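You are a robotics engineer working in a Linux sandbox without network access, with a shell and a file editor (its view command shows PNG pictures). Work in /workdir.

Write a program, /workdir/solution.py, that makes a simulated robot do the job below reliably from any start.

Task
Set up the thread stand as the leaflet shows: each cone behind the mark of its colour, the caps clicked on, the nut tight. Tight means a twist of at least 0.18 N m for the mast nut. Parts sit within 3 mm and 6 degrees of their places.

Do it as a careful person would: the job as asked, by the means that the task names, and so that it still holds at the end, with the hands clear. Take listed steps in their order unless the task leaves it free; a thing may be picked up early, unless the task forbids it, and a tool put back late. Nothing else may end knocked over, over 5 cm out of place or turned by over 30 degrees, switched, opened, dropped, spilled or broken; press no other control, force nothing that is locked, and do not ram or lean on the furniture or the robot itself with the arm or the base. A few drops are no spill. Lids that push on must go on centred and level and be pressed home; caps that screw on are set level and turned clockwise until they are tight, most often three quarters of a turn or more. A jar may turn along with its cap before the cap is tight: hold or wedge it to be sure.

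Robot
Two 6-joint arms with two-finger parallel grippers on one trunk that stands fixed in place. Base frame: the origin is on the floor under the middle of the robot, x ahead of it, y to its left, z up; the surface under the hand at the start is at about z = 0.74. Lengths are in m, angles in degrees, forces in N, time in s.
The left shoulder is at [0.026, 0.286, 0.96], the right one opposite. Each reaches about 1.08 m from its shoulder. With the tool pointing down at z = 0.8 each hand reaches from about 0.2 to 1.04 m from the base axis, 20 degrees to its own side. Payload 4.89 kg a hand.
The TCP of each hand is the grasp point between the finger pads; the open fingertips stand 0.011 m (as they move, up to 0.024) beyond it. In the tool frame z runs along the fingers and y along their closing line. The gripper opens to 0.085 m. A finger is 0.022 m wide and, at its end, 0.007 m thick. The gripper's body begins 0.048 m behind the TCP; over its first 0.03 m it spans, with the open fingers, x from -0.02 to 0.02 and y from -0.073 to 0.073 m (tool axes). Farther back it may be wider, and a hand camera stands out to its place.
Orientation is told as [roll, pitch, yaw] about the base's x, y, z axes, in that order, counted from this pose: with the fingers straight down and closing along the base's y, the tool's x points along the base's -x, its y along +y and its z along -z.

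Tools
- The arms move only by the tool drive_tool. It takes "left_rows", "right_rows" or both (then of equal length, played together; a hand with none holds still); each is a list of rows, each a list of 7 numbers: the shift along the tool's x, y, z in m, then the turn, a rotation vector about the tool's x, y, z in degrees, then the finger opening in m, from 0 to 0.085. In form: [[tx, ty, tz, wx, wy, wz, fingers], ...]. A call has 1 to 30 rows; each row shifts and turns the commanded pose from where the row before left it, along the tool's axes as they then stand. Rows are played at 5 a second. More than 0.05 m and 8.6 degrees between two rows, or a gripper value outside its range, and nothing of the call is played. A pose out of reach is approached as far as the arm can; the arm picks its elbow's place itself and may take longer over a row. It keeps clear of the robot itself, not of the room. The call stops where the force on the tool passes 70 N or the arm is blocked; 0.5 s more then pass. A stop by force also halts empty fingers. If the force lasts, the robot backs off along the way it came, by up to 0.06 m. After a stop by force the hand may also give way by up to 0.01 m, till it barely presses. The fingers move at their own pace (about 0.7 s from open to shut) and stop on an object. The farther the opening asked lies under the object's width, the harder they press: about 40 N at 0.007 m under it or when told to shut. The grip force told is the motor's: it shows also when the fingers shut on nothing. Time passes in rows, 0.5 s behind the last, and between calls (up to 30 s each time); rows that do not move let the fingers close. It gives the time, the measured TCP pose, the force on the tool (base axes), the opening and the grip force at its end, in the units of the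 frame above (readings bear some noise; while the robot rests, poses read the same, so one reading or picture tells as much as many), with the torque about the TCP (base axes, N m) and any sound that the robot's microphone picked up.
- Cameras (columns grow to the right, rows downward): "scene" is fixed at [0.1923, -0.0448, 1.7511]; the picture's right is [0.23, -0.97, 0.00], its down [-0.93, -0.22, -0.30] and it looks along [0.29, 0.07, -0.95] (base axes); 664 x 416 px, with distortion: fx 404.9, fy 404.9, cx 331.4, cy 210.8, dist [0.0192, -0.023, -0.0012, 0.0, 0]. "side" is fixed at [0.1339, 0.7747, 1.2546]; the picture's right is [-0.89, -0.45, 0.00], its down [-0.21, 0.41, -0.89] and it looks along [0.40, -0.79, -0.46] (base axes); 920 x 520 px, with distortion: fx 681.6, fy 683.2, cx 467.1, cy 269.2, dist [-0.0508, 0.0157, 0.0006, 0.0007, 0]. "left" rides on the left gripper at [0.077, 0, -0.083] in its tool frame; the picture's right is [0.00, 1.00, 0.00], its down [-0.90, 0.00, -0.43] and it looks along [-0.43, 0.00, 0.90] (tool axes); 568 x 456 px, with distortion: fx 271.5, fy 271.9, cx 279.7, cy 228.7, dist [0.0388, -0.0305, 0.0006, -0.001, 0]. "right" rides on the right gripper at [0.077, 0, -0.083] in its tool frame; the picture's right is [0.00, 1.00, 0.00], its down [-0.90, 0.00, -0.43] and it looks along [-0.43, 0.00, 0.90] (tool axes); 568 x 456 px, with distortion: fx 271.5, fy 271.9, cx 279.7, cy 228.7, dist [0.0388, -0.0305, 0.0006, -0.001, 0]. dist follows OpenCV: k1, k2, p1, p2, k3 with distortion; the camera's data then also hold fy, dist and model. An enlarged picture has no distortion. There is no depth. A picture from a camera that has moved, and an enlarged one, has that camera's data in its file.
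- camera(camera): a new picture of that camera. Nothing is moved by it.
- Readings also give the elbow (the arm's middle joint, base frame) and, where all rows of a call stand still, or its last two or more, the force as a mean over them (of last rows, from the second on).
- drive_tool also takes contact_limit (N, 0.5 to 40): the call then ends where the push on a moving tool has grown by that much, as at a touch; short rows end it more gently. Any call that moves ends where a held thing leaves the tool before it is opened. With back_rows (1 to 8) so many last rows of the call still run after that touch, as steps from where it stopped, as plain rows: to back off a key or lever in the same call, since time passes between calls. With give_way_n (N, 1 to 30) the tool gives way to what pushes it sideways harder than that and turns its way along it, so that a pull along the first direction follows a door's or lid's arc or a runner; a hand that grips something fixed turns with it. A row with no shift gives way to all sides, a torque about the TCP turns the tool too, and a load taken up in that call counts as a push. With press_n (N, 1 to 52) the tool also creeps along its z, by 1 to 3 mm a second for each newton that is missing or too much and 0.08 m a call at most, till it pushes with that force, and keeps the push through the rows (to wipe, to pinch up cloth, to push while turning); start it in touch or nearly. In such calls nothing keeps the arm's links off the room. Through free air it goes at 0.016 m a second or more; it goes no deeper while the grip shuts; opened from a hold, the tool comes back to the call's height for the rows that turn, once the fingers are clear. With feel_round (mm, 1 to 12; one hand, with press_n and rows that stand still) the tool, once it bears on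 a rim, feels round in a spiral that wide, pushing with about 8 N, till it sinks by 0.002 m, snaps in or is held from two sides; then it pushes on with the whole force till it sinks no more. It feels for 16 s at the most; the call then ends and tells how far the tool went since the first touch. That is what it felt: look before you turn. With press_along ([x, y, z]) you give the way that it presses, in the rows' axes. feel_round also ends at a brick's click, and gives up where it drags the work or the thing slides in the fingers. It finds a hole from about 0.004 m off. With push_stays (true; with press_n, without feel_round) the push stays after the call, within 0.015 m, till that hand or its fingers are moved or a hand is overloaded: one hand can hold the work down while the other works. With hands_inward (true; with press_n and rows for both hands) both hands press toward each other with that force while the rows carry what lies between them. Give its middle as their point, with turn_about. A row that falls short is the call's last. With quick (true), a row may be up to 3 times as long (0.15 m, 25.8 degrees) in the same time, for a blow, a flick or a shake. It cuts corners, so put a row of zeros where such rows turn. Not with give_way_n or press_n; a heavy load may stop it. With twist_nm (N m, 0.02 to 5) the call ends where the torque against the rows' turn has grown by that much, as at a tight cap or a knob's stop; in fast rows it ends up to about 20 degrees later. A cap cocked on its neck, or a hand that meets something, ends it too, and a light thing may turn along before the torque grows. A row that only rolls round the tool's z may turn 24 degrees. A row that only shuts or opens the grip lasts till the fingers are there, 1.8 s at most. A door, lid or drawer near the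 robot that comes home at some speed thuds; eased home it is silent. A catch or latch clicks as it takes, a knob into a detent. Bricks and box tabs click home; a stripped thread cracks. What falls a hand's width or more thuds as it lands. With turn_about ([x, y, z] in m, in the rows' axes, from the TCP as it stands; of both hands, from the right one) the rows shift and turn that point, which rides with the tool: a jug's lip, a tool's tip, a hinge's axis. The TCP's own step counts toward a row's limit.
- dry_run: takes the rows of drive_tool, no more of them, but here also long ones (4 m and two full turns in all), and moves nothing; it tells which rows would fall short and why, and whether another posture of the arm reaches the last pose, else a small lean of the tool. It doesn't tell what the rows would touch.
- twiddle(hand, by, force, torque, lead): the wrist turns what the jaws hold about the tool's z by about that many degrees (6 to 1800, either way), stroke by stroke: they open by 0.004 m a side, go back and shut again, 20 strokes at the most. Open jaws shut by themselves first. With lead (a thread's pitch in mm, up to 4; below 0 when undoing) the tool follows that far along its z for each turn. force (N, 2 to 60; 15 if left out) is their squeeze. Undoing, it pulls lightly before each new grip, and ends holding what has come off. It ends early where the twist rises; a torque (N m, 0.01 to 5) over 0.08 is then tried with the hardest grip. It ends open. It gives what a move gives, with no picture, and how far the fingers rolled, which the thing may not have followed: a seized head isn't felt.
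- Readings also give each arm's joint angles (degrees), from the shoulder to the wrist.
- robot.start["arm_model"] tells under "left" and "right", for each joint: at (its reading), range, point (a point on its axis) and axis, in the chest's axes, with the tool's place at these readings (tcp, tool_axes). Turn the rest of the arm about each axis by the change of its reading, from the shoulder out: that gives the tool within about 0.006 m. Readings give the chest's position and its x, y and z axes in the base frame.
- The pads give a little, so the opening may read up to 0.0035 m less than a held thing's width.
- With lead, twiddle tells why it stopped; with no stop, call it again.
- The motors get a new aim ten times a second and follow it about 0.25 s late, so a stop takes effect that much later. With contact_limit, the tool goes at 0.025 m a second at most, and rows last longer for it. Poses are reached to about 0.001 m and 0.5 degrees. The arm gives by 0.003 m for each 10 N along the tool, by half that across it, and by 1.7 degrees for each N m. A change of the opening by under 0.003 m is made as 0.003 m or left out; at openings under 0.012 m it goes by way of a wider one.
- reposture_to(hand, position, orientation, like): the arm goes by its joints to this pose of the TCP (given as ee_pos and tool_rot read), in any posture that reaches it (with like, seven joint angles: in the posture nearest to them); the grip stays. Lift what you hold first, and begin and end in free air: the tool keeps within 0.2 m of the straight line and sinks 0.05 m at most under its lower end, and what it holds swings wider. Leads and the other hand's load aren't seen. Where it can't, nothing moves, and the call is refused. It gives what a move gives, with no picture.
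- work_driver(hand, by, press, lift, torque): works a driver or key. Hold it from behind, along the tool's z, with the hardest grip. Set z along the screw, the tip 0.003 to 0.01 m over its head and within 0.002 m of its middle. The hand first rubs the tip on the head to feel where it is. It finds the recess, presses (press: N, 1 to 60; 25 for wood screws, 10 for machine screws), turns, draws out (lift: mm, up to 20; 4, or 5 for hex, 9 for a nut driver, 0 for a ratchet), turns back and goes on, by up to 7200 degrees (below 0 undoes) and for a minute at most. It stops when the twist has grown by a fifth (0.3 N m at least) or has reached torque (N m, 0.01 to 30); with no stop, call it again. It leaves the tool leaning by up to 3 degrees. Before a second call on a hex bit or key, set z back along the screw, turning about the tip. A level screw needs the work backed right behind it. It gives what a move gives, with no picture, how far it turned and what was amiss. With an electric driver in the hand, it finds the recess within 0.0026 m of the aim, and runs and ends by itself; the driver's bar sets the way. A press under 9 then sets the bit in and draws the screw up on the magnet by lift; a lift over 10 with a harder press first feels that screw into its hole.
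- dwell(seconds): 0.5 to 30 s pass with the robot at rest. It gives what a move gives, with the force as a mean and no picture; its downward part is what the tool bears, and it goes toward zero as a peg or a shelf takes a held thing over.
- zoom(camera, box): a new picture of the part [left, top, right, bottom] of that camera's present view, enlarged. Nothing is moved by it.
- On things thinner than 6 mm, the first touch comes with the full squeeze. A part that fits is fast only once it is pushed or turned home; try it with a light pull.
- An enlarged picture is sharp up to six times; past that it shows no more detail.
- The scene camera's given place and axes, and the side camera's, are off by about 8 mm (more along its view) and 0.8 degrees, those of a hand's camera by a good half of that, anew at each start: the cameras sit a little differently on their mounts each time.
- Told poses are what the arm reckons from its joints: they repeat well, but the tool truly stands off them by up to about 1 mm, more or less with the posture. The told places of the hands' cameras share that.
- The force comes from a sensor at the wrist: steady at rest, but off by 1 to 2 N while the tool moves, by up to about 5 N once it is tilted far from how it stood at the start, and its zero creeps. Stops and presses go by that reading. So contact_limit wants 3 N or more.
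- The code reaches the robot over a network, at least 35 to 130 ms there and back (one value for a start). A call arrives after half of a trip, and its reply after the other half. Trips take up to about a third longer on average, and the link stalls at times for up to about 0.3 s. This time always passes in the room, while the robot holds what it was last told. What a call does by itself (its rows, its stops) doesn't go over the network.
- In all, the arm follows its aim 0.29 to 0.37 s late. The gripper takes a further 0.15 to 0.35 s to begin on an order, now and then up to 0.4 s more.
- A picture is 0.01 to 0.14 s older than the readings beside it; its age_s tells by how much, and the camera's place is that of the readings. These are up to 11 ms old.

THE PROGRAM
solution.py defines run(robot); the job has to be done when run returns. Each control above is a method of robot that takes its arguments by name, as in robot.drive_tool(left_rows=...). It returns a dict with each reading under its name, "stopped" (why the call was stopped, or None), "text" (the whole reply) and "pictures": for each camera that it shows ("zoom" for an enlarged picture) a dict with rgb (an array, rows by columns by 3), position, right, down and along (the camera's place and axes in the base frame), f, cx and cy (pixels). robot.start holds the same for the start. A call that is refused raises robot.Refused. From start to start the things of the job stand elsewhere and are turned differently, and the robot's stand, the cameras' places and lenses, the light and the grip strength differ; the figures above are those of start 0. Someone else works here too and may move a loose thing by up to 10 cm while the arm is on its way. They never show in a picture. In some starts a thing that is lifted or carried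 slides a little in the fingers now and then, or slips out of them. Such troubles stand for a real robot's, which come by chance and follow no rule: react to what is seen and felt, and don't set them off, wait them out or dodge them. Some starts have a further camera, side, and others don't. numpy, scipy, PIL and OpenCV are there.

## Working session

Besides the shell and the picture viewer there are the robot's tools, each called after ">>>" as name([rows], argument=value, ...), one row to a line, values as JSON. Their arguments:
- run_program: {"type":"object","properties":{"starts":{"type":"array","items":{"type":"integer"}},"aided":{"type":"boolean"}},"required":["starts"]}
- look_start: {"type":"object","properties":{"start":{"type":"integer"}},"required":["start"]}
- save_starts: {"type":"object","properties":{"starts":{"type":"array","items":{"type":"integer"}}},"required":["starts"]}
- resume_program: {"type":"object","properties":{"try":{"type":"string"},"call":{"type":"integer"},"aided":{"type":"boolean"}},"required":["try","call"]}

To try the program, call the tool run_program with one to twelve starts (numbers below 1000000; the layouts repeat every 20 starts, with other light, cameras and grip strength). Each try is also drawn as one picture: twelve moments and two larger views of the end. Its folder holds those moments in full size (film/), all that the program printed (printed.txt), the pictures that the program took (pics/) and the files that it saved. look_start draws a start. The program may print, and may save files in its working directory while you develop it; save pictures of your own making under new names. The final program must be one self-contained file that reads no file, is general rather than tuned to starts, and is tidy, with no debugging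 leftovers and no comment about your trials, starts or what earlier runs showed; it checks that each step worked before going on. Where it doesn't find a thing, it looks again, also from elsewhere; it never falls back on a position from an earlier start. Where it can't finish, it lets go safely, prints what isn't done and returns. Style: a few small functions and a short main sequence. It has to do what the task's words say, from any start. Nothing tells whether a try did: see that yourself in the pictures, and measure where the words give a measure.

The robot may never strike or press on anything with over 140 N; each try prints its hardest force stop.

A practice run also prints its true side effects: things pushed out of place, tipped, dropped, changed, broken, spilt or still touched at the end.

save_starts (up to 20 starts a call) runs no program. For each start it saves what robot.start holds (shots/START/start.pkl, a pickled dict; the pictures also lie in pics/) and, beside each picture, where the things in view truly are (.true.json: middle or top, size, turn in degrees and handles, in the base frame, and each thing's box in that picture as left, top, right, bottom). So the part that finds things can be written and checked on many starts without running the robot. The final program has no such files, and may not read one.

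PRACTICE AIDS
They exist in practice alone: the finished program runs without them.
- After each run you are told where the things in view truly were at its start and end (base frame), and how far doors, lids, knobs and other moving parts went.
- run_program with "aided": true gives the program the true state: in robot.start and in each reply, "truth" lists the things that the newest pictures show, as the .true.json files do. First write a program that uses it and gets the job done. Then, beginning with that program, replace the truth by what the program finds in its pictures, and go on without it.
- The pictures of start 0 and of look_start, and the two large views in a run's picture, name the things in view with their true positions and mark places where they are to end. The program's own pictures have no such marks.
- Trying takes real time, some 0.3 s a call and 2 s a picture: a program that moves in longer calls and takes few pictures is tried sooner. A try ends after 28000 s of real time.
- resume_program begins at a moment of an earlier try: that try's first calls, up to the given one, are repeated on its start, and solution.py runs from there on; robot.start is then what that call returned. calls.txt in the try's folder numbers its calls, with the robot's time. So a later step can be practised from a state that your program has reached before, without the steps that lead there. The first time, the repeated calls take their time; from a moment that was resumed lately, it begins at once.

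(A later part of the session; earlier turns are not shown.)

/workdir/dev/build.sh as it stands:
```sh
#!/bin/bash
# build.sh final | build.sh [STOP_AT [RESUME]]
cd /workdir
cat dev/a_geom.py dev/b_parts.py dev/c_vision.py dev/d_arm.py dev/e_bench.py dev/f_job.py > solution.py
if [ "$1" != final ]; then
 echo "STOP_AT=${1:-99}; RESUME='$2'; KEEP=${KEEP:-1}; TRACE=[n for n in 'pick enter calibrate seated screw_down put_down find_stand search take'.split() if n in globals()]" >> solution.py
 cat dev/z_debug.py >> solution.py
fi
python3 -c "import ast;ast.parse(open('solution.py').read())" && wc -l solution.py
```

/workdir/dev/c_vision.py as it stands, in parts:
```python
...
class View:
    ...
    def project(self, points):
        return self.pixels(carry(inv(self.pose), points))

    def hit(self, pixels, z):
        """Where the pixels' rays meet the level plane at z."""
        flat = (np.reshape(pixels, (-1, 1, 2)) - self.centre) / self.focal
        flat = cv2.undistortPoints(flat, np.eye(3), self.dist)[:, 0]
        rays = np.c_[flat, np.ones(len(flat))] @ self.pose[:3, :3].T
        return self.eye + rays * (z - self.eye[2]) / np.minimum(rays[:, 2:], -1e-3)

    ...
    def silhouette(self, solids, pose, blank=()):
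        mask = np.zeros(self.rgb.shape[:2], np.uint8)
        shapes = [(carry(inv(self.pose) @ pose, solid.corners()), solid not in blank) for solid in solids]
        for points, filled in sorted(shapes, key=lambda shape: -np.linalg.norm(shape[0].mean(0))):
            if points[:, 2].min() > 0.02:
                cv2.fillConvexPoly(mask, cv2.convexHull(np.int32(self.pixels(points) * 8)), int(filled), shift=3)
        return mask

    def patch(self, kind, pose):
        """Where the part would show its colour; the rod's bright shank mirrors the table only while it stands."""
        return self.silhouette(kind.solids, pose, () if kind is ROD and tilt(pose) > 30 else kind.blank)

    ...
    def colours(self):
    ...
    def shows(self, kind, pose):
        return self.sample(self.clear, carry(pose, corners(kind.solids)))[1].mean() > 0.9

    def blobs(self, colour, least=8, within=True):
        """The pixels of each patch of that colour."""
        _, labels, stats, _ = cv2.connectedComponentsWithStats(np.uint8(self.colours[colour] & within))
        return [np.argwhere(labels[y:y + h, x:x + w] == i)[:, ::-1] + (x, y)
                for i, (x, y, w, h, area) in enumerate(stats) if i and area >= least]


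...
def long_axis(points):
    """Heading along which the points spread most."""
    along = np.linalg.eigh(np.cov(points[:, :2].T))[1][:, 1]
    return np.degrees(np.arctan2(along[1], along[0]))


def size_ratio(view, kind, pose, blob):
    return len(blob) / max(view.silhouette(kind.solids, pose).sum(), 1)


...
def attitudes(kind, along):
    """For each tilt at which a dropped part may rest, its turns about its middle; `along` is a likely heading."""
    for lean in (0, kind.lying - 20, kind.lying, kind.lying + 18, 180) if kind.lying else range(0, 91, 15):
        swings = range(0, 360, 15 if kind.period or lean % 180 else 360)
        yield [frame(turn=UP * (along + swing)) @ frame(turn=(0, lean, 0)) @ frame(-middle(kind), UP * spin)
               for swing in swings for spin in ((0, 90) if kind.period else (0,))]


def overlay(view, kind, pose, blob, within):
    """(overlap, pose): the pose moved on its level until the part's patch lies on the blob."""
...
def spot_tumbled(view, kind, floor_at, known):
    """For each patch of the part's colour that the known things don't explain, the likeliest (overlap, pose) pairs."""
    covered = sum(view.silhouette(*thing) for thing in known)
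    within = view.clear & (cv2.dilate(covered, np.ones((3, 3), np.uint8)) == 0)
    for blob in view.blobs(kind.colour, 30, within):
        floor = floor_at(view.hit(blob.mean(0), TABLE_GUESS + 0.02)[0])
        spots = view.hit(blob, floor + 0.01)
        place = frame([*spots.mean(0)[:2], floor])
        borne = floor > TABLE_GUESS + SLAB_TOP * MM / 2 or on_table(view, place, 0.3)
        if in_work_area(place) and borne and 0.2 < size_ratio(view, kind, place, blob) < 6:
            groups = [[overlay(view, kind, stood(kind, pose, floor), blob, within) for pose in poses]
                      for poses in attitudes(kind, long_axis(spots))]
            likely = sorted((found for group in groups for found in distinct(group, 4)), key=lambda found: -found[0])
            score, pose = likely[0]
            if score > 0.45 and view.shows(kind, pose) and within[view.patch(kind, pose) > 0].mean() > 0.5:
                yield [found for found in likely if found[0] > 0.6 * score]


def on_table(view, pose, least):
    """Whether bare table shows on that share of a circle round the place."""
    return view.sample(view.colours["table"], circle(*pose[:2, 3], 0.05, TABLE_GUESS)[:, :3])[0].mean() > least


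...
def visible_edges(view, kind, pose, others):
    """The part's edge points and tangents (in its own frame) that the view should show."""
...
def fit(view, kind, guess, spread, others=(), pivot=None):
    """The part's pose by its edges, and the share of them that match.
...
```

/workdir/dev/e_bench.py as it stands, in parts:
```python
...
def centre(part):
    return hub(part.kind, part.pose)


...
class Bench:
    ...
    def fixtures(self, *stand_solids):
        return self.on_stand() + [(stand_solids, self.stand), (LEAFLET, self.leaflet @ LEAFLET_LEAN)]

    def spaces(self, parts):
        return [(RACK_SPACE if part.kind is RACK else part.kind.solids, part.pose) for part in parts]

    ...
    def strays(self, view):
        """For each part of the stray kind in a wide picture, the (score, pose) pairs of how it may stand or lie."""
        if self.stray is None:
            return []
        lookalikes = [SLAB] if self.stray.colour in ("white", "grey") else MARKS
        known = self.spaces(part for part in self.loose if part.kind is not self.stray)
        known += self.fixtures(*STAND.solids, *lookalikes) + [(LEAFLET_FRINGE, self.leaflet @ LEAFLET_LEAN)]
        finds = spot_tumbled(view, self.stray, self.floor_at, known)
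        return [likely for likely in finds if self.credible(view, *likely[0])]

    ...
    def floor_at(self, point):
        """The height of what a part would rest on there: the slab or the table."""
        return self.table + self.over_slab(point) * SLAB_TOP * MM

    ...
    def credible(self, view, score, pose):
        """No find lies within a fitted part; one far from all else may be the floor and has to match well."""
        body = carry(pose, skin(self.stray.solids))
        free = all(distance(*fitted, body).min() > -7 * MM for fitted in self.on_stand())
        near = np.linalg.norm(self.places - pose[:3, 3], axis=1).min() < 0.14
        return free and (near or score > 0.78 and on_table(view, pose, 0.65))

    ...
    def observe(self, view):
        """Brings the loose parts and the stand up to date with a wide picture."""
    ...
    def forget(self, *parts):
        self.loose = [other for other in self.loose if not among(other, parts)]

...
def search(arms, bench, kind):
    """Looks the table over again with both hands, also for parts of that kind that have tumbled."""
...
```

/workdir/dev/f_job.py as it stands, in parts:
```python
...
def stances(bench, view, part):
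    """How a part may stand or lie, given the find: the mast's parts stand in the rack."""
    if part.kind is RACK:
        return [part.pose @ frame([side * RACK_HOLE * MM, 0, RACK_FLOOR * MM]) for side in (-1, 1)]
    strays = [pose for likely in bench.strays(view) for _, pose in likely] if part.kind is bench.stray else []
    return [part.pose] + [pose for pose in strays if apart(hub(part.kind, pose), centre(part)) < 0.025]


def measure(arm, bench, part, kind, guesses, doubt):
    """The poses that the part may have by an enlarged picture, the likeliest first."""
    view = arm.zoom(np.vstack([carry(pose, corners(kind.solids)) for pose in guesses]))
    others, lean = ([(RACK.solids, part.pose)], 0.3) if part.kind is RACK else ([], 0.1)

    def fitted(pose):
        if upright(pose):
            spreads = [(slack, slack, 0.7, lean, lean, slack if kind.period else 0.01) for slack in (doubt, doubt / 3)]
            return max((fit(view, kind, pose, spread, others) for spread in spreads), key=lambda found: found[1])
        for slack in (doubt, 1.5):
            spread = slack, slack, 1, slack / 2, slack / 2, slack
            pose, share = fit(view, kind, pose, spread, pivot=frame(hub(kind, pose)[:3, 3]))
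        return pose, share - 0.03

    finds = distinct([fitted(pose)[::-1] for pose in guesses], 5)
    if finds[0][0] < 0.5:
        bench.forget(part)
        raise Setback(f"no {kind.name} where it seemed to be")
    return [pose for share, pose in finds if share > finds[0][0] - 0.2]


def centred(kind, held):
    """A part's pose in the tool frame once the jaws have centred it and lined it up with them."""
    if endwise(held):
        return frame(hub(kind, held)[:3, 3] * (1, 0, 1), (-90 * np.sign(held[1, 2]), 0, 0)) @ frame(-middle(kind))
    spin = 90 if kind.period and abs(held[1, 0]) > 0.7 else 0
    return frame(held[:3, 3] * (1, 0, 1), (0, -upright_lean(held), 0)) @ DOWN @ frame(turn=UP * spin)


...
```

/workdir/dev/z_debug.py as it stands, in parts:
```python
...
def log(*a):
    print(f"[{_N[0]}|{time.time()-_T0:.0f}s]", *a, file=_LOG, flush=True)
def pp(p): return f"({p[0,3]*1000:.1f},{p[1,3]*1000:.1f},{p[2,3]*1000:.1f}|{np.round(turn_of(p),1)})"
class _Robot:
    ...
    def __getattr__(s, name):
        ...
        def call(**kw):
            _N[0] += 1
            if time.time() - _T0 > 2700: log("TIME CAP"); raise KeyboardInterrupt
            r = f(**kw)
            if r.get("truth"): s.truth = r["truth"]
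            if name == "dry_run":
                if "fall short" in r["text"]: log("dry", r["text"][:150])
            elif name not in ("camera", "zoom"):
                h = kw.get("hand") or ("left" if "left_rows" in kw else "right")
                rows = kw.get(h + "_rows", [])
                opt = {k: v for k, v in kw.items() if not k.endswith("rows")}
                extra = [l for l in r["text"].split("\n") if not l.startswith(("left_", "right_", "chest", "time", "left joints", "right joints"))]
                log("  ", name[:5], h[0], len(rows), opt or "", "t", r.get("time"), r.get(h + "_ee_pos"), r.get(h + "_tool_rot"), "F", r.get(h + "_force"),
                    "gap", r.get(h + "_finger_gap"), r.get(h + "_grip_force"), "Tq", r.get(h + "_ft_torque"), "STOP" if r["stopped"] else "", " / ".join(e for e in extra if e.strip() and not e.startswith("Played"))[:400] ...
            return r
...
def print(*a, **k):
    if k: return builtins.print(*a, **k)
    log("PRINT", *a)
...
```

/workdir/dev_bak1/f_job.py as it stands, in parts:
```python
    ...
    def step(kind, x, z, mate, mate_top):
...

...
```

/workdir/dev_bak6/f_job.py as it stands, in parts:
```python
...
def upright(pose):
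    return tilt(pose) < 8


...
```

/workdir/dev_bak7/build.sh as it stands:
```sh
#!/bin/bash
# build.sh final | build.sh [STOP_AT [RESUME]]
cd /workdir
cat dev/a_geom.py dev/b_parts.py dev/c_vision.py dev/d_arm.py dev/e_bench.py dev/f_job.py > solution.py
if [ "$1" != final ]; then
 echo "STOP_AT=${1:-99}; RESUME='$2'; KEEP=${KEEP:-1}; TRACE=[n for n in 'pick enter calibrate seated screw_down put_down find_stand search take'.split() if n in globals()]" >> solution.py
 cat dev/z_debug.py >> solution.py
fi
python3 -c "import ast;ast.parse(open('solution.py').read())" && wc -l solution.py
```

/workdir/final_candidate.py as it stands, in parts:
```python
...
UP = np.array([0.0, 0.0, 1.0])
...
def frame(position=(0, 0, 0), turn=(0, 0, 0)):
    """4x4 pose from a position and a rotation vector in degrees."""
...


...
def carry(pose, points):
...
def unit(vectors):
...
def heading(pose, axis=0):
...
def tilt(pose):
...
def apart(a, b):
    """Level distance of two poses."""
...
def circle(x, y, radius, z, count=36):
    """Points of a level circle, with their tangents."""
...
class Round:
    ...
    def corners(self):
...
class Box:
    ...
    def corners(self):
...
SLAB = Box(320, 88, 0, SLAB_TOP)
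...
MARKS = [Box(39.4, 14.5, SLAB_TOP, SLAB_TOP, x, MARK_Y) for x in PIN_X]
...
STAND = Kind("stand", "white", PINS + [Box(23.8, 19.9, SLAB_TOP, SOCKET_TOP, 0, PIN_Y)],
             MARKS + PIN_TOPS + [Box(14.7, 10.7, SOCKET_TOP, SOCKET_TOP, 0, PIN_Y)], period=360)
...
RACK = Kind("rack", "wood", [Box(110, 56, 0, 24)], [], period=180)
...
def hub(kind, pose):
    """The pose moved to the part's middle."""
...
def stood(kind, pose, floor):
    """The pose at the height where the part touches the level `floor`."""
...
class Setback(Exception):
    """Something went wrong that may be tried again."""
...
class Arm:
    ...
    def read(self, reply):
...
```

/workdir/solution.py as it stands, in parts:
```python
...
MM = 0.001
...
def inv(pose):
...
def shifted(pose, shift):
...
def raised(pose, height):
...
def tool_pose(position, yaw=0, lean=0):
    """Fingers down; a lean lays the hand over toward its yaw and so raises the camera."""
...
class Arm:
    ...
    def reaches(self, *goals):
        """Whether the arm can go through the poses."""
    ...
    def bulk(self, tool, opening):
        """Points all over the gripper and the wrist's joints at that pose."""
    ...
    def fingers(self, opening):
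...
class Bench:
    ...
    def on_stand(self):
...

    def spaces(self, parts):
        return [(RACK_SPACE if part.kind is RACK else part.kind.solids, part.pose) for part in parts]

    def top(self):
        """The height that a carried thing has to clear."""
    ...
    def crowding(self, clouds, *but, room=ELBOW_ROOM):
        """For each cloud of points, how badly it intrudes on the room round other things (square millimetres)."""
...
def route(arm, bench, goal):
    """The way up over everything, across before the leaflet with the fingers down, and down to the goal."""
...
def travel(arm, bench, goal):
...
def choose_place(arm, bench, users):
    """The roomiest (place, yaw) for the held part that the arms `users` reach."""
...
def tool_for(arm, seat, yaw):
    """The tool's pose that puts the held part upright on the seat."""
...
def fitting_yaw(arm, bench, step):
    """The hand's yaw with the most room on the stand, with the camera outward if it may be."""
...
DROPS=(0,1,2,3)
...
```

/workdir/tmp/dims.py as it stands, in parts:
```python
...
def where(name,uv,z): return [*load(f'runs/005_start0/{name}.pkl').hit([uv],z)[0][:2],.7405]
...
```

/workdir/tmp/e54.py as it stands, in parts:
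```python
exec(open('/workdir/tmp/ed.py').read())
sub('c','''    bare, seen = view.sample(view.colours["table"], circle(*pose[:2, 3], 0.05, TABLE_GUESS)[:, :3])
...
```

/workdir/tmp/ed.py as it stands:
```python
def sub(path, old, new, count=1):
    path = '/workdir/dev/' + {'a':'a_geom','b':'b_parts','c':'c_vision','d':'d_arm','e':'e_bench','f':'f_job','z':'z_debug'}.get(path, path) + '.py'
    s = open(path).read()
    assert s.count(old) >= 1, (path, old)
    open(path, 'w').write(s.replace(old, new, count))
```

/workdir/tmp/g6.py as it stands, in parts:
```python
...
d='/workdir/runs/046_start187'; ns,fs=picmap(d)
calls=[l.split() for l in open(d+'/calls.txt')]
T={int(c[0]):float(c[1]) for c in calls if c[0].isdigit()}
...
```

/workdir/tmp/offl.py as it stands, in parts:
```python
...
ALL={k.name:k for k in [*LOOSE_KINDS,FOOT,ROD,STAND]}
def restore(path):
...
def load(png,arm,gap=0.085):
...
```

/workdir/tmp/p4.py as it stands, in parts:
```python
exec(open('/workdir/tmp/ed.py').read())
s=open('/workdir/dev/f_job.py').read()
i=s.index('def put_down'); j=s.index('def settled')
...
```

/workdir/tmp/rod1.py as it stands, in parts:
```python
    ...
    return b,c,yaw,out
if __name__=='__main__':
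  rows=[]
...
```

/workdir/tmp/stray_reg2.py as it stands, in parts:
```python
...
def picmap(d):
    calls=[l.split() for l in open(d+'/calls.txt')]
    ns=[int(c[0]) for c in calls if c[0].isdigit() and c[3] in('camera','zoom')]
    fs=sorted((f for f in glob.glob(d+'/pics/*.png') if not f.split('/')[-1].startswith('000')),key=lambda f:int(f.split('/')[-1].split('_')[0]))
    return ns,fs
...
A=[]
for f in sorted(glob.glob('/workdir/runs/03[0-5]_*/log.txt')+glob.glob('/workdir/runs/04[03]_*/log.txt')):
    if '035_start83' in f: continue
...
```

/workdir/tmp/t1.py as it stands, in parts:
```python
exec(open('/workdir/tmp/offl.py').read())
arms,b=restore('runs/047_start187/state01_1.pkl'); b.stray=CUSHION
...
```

View /workdir/tmp/m.png

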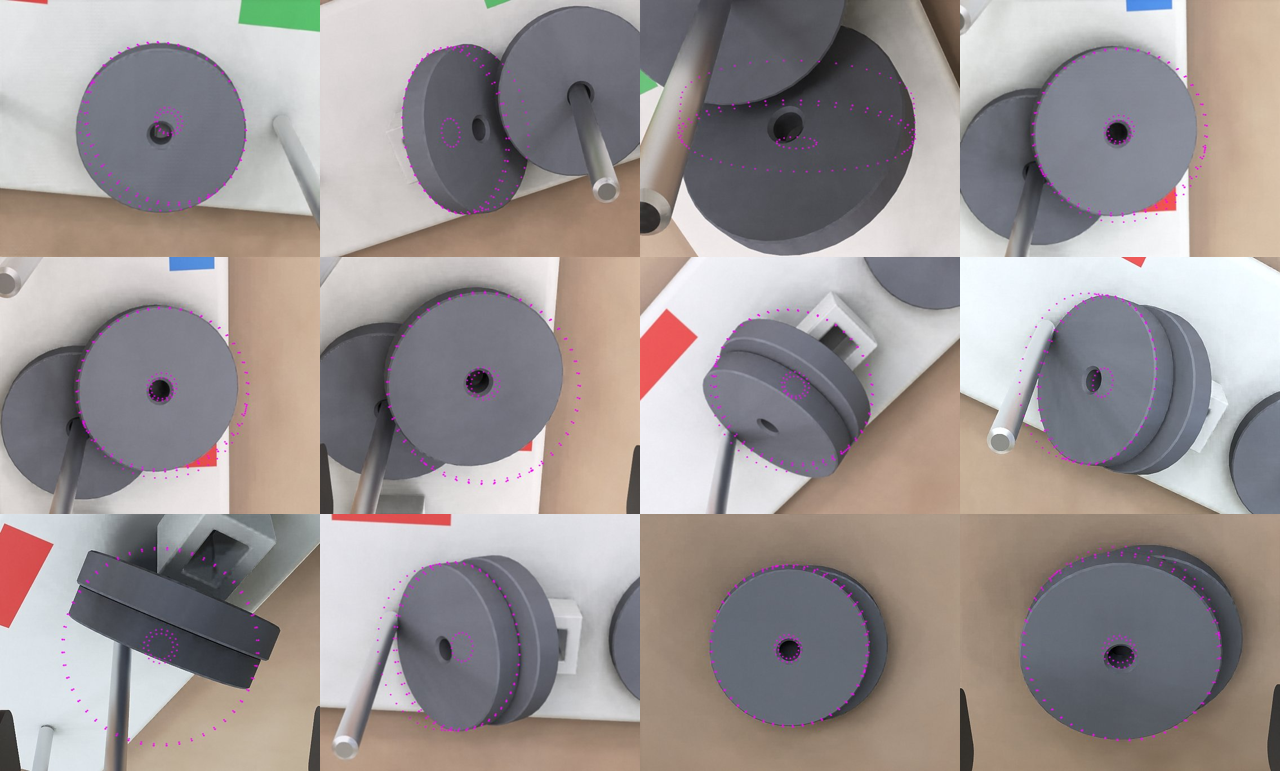

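```bash
cd /workdir; cp dev/f_job.py tmp/f_job_before.py; python3 - <<'E'
exec(open('/workdir/tmp/ed.py').read())
s=open('dev/f_job.py').read()
a=s.index('def measure(arm'); b=s.index('def centred(')
new='''def fit_standing(view, kind, guess, doubt, others, lean):
    spreads = [(slack, slack, 0.7, lean, lean, slack if kind.period else 0.01) for slack in (doubt, doubt / 3)]
    return max((fit(view, kind, guess, spread, others)[::-1] for spread in spreads), key=lambda found: found[0])


def fit_lying(view, kind, pose, doubt, others):
    for slack in (doubt, 1.5):
        spread = slack, slack, 1, slack / 2, slack / 2, slack
        pose, share = fit(view, kind, pose, spread, others, frame(hub(kind, pose)[:3, 3]))
    return share - 0.03, pose


def fit_propped(view, kind, pose, doubt, others):
    """For a part that may rest on other things, so that its distance is in doubt too."""
    for slack in (doubt, doubt / 2, 1):
        place = hub(kind, pose)[:3, 3]
        facing = frame(place, np.degrees(np.cross(UP, unit(view.eye - place))))
        pose, share = fit(view, kind, pose, slack * np.array([1, 1, 2.5, 1.2, 1.2, 1]), others, facing)
    return share - 0.12, pose


def measure(arm, bench, part, kind, guesses, doubt):
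    """The poses that the part may have by an enlarged picture, the likeliest first."""
    view = arm.zoom(np.vstack([carry(pose, corners(kind.solids)) for pose in guesses]))
    others, lean = ([(RACK.solids, part.pose)], 0.3) if part.kind is RACK else (bench.fixtures(*STAND.solids), 0.1)
    finds = [fit_standing(view, kind, pose, doubt, others, lean) if upright(pose) else
             fit_lying(view, kind, pose, doubt, others) for pose in guesses]
    if part.kind is bench.stray and max(share for share, _ in finds) < 0.85:
        finds += [fit_propped(view, kind, pose, doubt, others) for pose in guesses]
    finds = distinct(finds, 5)
    if finds[0][0] < 0.5:
        bench.forget(part)
        raise Setback(f"no {kind.name} where it seemed to be")
    return [pose for share, pose in finds if share > finds[0][0] - 0.2]


'''
open('dev/f_job.py','w').write(s[:a]+new+s[b:])
E
cat > tmp/t2.py <<'E'
exec(open('/workdir/tmp/offl.py').read())
import re, time
from multiprocessing import Pool
def cases(run):
    calls=[l.split()[-1] for l in open(run+'/calls.txt')]
    pics=sorted(p for p in glob.glob(run+'/pics/*.png') if '/000_' not in p); pics.sort(key=lambda p:int(p.split('/')[-1].split('_')[0]))
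    idx=[i+1 for i,c in enumerate(calls) if c in('camera','zoom')]; pic=dict(zip(idx,pics)); assert len(idx)==len(pics),(len(idx),len(pics))
    lines=open(run+'/log.txt').read().split('\n')
    for i,l in enumerate(lines):
        m=re.match(r'\[(\d+)\|\d+s\] ==== STEP (\d+) (.*) try (\d+)',l)
        if m: st=f"{run}/state{int(m[2]):02d}{'_'+m[4] if m[4]!='0' else ''}.pkl"; first=int(m[1]); tr=int(m[4]); kind=m[3]
        m=re.match(r'\[(\d+)\|\d+s\] (measured.*|SETBACK no .* where.*)',l)
        if m and calls[int(m[1])-2]=='camera' and tr:
            n=int(m[1]); t=re.search(r"'centre': (\[.*?\]).*'tilt': (\d+)",l)
            yield run,n,st,kind,[pic[k] for k in idx if first<k<n and calls[k-1]=='camera'][-11:],pic[n],(t[1]+t[2] if t else '')
def one(c):
    run,n,st,kind,wides,zoom,true=c; arms,b=restore(st); b.stray=kind=ALL[kind]
    for w in wides:
        arm=arms[w.split('_')[-1][:-4]]; v=load(w,arm); b.observe(v)
    seen=[o for o in b.loose if o.kind is kind and apart(centre(o),arm.pose)<0.07]
    if not seen: return f'{run[5:]} {n} none',np.zeros((206,256,3),np.uint8)
    part=max(seen,key=lambda o:o.score-o.doubt-5*apart(centre(o),arm.pose))
    j=json.load(open(zoom[:-3]+'json')); j['rgb']=np.array(Image.open(zoom).convert('RGB')); z=arm.view(j); arm.zoom=lambda p:z
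    g=stances(b,v,part); t=time.time(); keep=[]
    global distinct
    d0=distinct
    def d(f,c): r=d0(f,c); keep[:]=r; return r
    distinct=d
    try: measure(arm,b,part,kind,g,5)
    except Setback: pass
    distinct=d0; s,p=keep[0]; im=z.rgb.copy()
    for u in z.project(carry(p,visible_edges(z,kind,p,b.fixtures(*STAND.solids))[:,:3])): cv2.circle(im,tuple(int(x) for x in u),2,(255,0,255),-1)
    cv2.putText(im,f'{run[-3:]} {n} {s:.2f}',(5,40),0,1.3,(255,0,0),3)
    return f'{run[5:]} {n} g{len(g)} {time.time()-t:.0f}s share {s:.2f} next {keep[1][0] if len(keep)>1 else 0:.2f} {hub(kind,p)[:3,3]*1000} tilt {tilt(p):.0f} head {heading(p,2):.0f} | {true}',cv2.resize(im,(256,206),interpolation=cv2.INTER_AREA)
if __name__=='__main__':
    cs=[c for r in sys.argv[1:] for c in cases('runs/'+r.split(':')[0]) if ':' not in r or str(c[1]) in r.split(':')[1].split(',')]
    out=Pool(4).map(one,cs,1)
    for t,_ in out: print(t)
    ims=[i for _,i in out]; ims+=[0*ims[0]]*(-len(ims)%5)
    Image.fromarray(np.vstack([np.hstack(ims[i:i+5]) for i in range(0,len(ims),5)])).save('tmp/m.png')
E
nproc; time OMP_NUM_THREADS=1 python3 tmp/t2.py 048_start107:152,183,215,406,518,549,581,612,674 048_start114:151,185,216,251,333,663 048_start187 047_start110:154,320,421 2>&1 | tail -30
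```

```text
2
048_start107 152 g18 13s share 0.71 next 0.71 [588.18 -50.52 780.18] tilt 8 head -174 | 
048_start107 183 g18 15s share 0.69 next 0.67 [589.79 -49.54 780.46] tilt 10 head 140 | 
048_start107 215 g18 13s share 0.72 next 0.72 [589.1  -49.02 780.62] tilt 0 head 107 | [0.589, -0.05, 0.78]0
048_start107 406 g1 1s share 0.21 next 0.00 [622.4  -34.13 773.63] tilt 106 head 175 | [0.588, -0.043, 0.779]58
048_start107 518 g1 1s share 0.48 next 0.00 [ 562.72 -129.28  777.23] tilt 39 head -88 | 
048_start107 549 g1 1s share 0.18 next 0.00 [ 565.41 -126.08  759.72] tilt 21 head -97 | 
048_start107 581 g1 1s share 0.28 next 0.00 [ 561.78 -135.67  774.38] tilt 45 head -72 | 
048_start107 612 g1 1s share 0.23 next 0.00 [ 566.42 -118.91  776.71] tilt 42 head -92 | 
048_start107 674 g1 1s share 0.67 next 0.00 [ 563.32 -126.59  766.41] tilt 30 head -65 | [0.564, -0.125, 0.766]163
048_start114 151 g18 12s share 0.77 next 0.70 [581.64   8.21 781.58] tilt 0 head 88 | [0.582, 0.008, 0.78]0
048_start114 185 g18 12s share 0.61 next 0.58 [580.85   9.33 780.02] tilt 9 head 125 | 
048_start114 216 g18 14s share 0.82 next 0.80 [581.3    7.21 781.39] tilt 0 head 154 | [0.582, 0.008, 0.78]0
048_start114 251 g18 13s share 0.62 next 0.61 [580.91   9.47 779.92] tilt 9 head 121 | 
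048_start114 333 g18 12s share 0.80 next 0.79 [580.92   9.21 780.61] tilt 0 head 159 | [0.582, 0.008, 0.78]0
048_start114 663 g18 16s share 0.81 next 0.81 [714.52 384.43 754.37] tilt 0 head 113 | [0.715, 0.385, 0.753]0
048_start187 86 g19 6s share 0.95 next 0.94 [ 499.16 -135.02  745.47] tilt 0 head 164 | [0.499, -0.135, 0.744]0
048_start187 125 g20 6s share 0.92 next 0.72 [611.54  19.71 759.24] tilt 0 head 165 | [0.611, 0.02, 0.758]180
048_start187 185 g23 5s share 0.87 next 0.63 [576.01 -33.36 772.08] tilt 33 head 106 | [0.575, -0.032, 0.772]33
048_start187 205 g19 5s share 0.94 next 0.92 [460.92 374.82 745.65] tilt 0 head -157 | [0.46, 0.375, 0.744]0
048_start187 265 g22 17s share 0.86 next 0.82 [574.38 -96.43 779.36] tilt 115 head 2 | [0.574, -0.097, 0.779]115
048_start187 282 g19 6s share 0.99 next 0.98 [ 439.04 -168.14  745.17] tilt 0 head 177 | [0.439, -0.168, 0.744]180
048_start187 340 g22 5s share 0.91 next 0.67 [ 593.81 -144.29  766.05] tilt 15 head -74 | [0.593, -0.145, 0.765]16
048_start187 363 g19 6s share 0.98 next 0.96 [ 459.45 -111.59  745.32] tilt 0 head -178 | [0.459, -0.112, 0.744]0
047_start110 154 g23 3s share 0.90 next 0.77 [560.14   6.45 764.69] tilt 12 head 154 | [0.559, 0.008, 0.764]12
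047_start110 320 g1 1s share 0.68 next 0.00 [456.06  61.42 744.62] tilt 0 head 131 | [0.45, 0.062, 0.757]151
047_start110 421 g1 0s share 0.53 next 0.00 [253.68 358.97 765.83] tilt 61 head -71 | 
real	4m40.968s
user	8m57.231s
sys	0m10.930s
```

View /workdir/tmp/m.png

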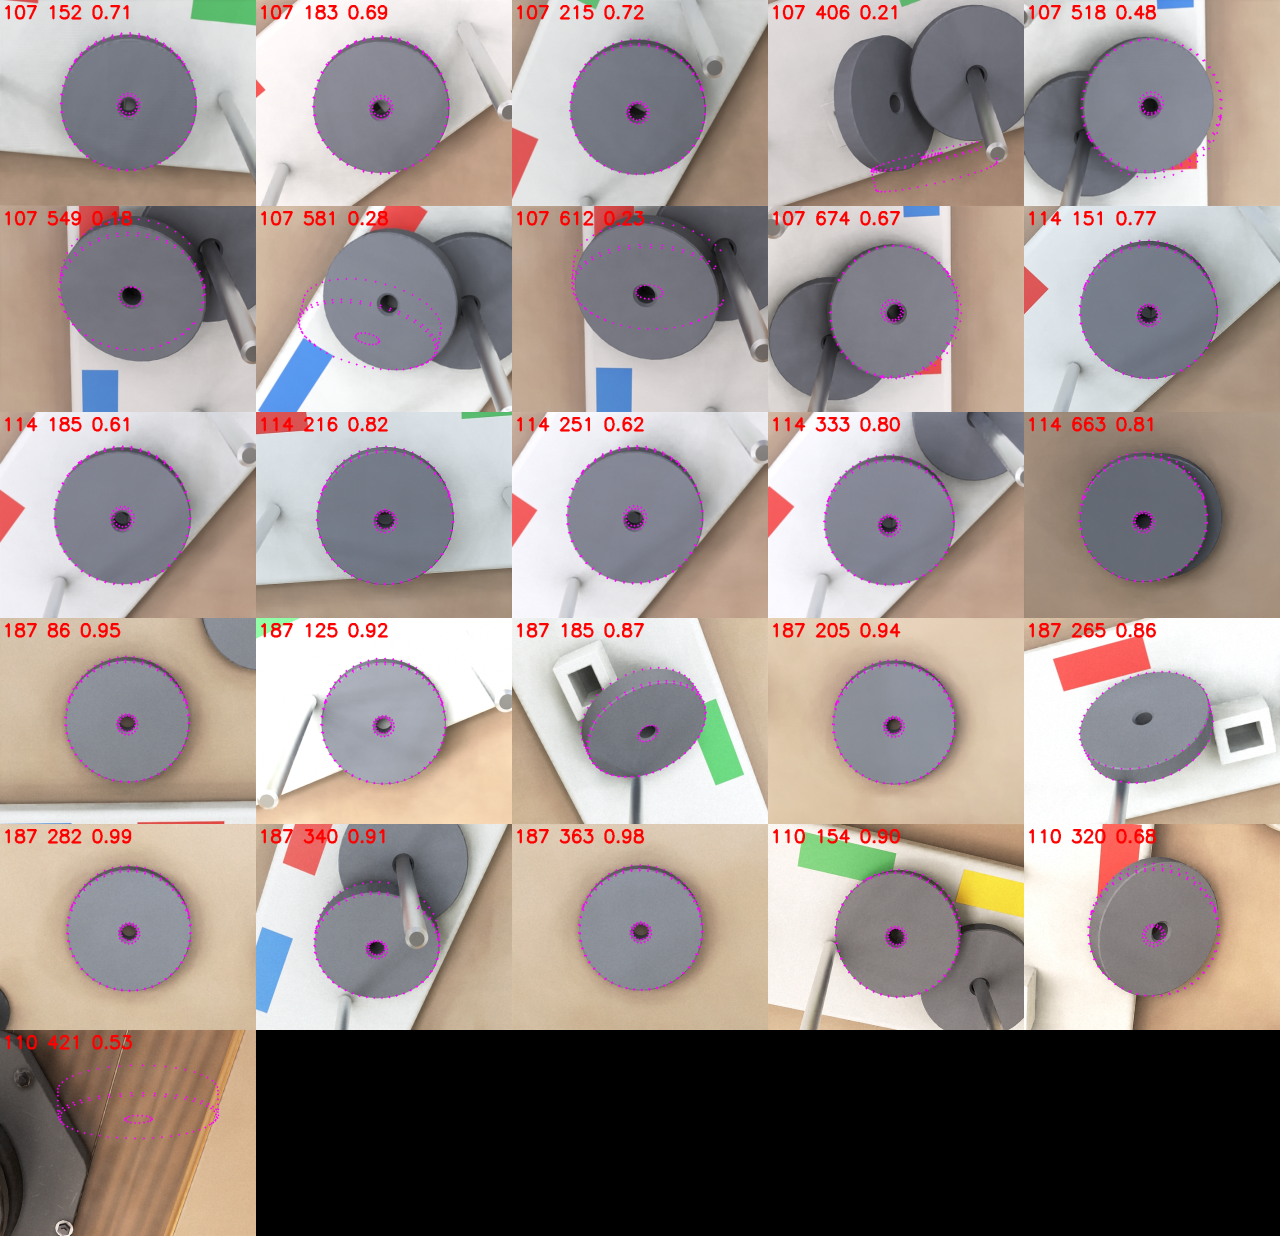

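```bash
cd /workdir; cat > tmp/t3.py <<'E'
import sys; args=sys.argv[1:]; __name__='x'
exec(open('/workdir/tmp/t2.py').read())
cs=[c for r in args for c in cases('runs/'+r.split(':')[0]) if str(c[1]) in r.split(':')[1].split(',')]; ims=[]
for run,n,st,kind,wides,zoom,true in cs:
    arms,b=restore(st); b.stray=K=ALL[kind]; w=wides[-1]; v=load(w,arms[w.split('_')[-1][:-4]])
    c=v.project([*v.tool[:2,3],0.765])
    known=b.spaces(p for p in b.loose if p.kind is not K)+b.fixtures(*STAND.solids,*MARKS)
    covered=sum(v.silhouette(*t) for t in known); within=v.clear&(cv2.dilate(covered,np.ones((3,3),np.uint8))==0)
    for blob in v.blobs('dark',30,within):
        if np.linalg.norm(blob.mean(0)-c)<50:
            floor=b.floor_at(v.hit(blob.mean(0),0.76)[0]); spots=v.hit(blob,floor+0.01); place=frame([*spots.mean(0)[:2],floor])
            best=[max((overlay(v,K,stood(K,p,floor),blob,within) for p in ps),key=lambda f:f[0]) for ps in attitudes(K,long_axis(spots))]
            print(n,len(blob),'floor %.3f ratio %.2f'%(floor,size_ratio(v,K,place,blob)),np.array([s for s,p in best]), 'within', np.array([within[v.patch(K,p)>0].mean() for s,p in best]),[int(b.credible(v,*x)) for x in best],[int(v.shows(K,p)) for s,p in best], on_table(v,place,.3))
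    im=v.rgb.copy(); im[v.colours['dark']&within]=(255,0,255); x,y=np.int32(c)
    ims.append(np.vstack([cv2.resize(np.pad(a,((100,100),(100,100),(0,0)))[y+10:y+190,x+10:x+190],(220,220)) for a in (v.rgb,im)]))
Image.fromarray(np.hstack(ims)).save('tmp/m.png')
E
python3 tmp/t3.py 048_start107:406,518,549,581 047_start110:320
```

```text
406 1356 floor 0.754 ratio 0.54 [0.82 0.85 0.86 0.87 0.85 0.77 0.58] within [0.46 0.46 0.47 0.5  0.54 0.6  0.68] [1, 1, 1, 1, 1, 1, 1] [1, 1, 1, 1, 1, 1, 1] False
406 80 floor 0.754 ratio 0.03 [0.13 0.13 0.17 0.25 0.3  0.3  0.28] within [0.23 0.23 0.19 0.14 0.13 0.12 0.23] [1, 1, 1, 1, 1, 1, 1] [1, 1, 1, 1, 1, 1, 1] True
518 966 floor 0.754 ratio 0.38 [0.91 0.93 0.91 0.91 0.9  0.8  0.67] within [0.39 0.4  0.43 0.38 0.39 0.46 0.55] [1, 1, 1, 1, 1, 1, 1] [1, 1, 1, 1, 1, 1, 1] True
549 944 floor 0.754 ratio 0.40 [0.9  0.91 0.9  0.86 0.86 0.82 0.7 ] within [0.41 0.41 0.44 0.46 0.42 0.44 0.63] [1, 1, 1, 1, 1, 1, 1] [1, 1, 1, 1, 1, 1, 1] True
581 941 floor 0.754 ratio 0.38 [0.92 0.93 0.9  0.89 0.89 0.77 0.61] within [0.38 0.37 0.38 0.37 0.36 0.38 0.5 ] [1, 1, 1, 1, 1, 1, 1] [1, 1, 1, 1, 1, 1, 1] True
320 2066 floor 0.740 ratio 0.85 [0.88 0.9  0.93 0.92 0.9  0.77 0.56] within [0.81 0.82 0.83 0.82 0.88 0.92 0.97] [1, 1, 1, 1, 1, 1, 1] [1, 1, 1, 1, 1, 1, 1] True
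```

View /workdir/tmp/m.png

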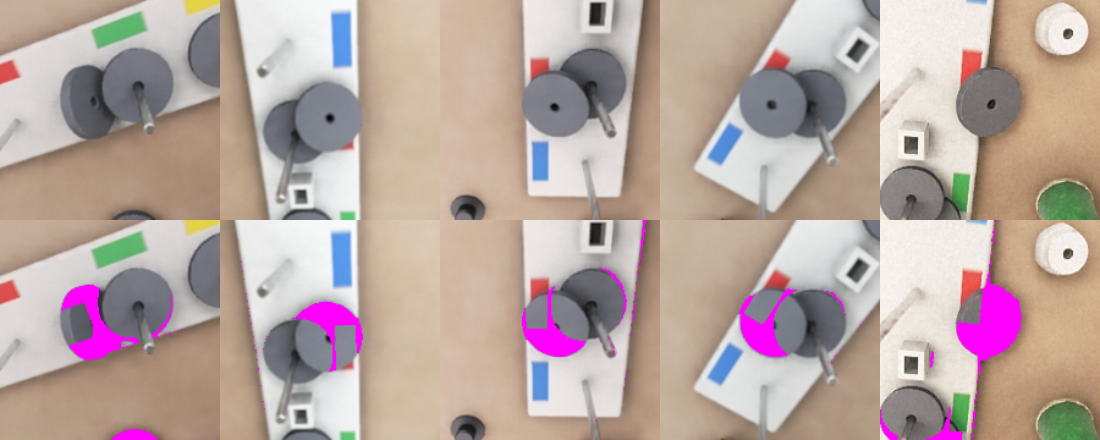

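```bash
cd /workdir; python3 - <<'E'
exec(open('/workdir/tmp/ed.py').read())
sub('e', '''lookalikes = [SLAB] if self.stray.colour in ("white", "grey") else MARKS''', '''lookalikes = dict(white=[SLAB], grey=[SLAB], dark=[]).get(self.stray.colour, MARKS)''')
sub('c', "within[view.patch(kind, pose) > 0].mean() > 0.5:", "within[view.patch(kind, pose) > 0].mean() > 0.42:")
E
sed -i 's/Pool(4)/Pool(2)/' tmp/t2.py; time OMP_NUM_THREADS=1 python3 tmp/t2.py 048_start107:406,518,549,581,612,674 048_start114:439,503,539  2>&1 | tail -30
```

```text
048_start107 406 g22 8s share 0.74 next 0.60 [589.11 -42.42 779.37] tilt 59 head 90 | [0.588, -0.043, 0.779]58
048_start107 518 g22 3s share 0.89 next 0.60 [ 564.66 -126.39  766.17] tilt 17 head -145 | 
048_start107 549 g23 3s share 0.94 next 0.48 [ 565.99 -124.95  766.8 ] tilt 17 head -145 | 
048_start107 581 g21 3s share 0.94 next 0.60 [ 564.14 -124.12  766.39] tilt 17 head -146 | 
048_start107 612 g22 3s share 0.92 next 0.46 [ 565.91 -125.17  766.79] tilt 17 head -145 | 
048_start107 674 g22 3s share 0.91 next 0.71 [ 563.89 -127.01  766.46] tilt 17 head -145 | [0.564, -0.125, 0.766]163
048_start114 439 g21 8s share 0.83 next 0.50 [585.16 -17.69 777.29] tilt 50 head -87 | 
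048_start114 503 g20 3s share 0.86 next 0.65 [585.78 -20.76 777.85] tilt 50 head -87 | [0.586, -0.019, 0.777]50
048_start114 539 g21 9s share 0.84 next 0.51 [585.22 -18.75 777.2 ] tilt 50 head -87 | [0.586, -0.019, 0.777]50
real	1m40.292s
user	2m53.449s
sys	0m4.623s
```

```bash
cd /workdir; python3 - <<'E'
exec(open('/workdir/tmp/ed.py').read())
sub('f', '''    others, lean = ([(RACK.solids, part.pose)], 0.3) if part.kind is RACK else (bench.fixtures(*STAND.solids), 0.1)
''', '''    others, lean = ([(RACK.solids, part.pose)], 0.3) if part.kind is RACK else (bench.stand_near(part.pose), 0.1)
''')
sub('e', '''    def spaces(self, parts):''', '''    def stand_near(self, pose):
        """The stand and those of its parts that could hide something at that pose."""
        return [(STAND.solids, self.stand)] + [thing for thing in self.on_stand() if apart(thing[1], pose) < 0.1]

    def spaces(self, parts):''')
E
cat > tmp/hook2.py <<'E'

_install = install; _done = set(); _rng = []
def install(arm, bench, step):
    if not _rng:
        rng = np.random.default_rng(int(abs(bench.stand[0, 3]) * 1e6)); _rng.append(rng)
        _rng.append(DROPS(rng)); log("DROPS", _rng[1])
    rng, drops = _rng
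    if step.number in drops and step.number not in _done:
        _done.add(step.number); kind = arm.kind
        if step.number in (0, 3):
            place, yaw = choose_place(arm, bench, [arm])
            goal = tool_pose(place + UP * 0.075, -90 * arm.side, 86)
            if not arm.reaches(*route(arm, bench, goal)) or bench.crowding([arm.bulk(goal, 0.06)], room=0.002)[0] > 0: goal = raised(goal, 0.09)
            if not arm.reaches(*route(arm, bench, goal)): return _install(arm, bench, step)
        else:
            yaw = fitting_yaw(arm, bench, step)
            seat = bench.stand @ step.seat
            goal = raised(tool_for(arm, seat, yaw), bench.top() + 0.015 - seat[2, 3]) @ frame([-0.035, 0, 0])
            goal = shifted(goal, np.r_[rng.normal(0, 0.008, 2), 0])
        travel(arm, bench, goal)
        log("DROP", kind.name, pp(inv(bench.stand) @ arm.pose @ arm.held))
        arm.fingers(kind.width * MM + 0.004); arm.kind = arm.held = None
        raise Setback(f"the {kind.name} was let fall")
    return _install(arm, bench, step)
E
sed -i 's/_T0 > 2700/_T0 > 3300/' dev/z_debug.py
KEEP=0 dev/build.sh 99; echo "DROPS=lambda r: [int(r.choice(c)) for c in ((0,3),(1,2),(4,5,6,7),(5,6,7),(8,9,10,11),(12,13,14,15),(16,17,19))]" >> solution.py; cat tmp/hook2.py >> solution.py
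```

```text
1942 solution.py
```

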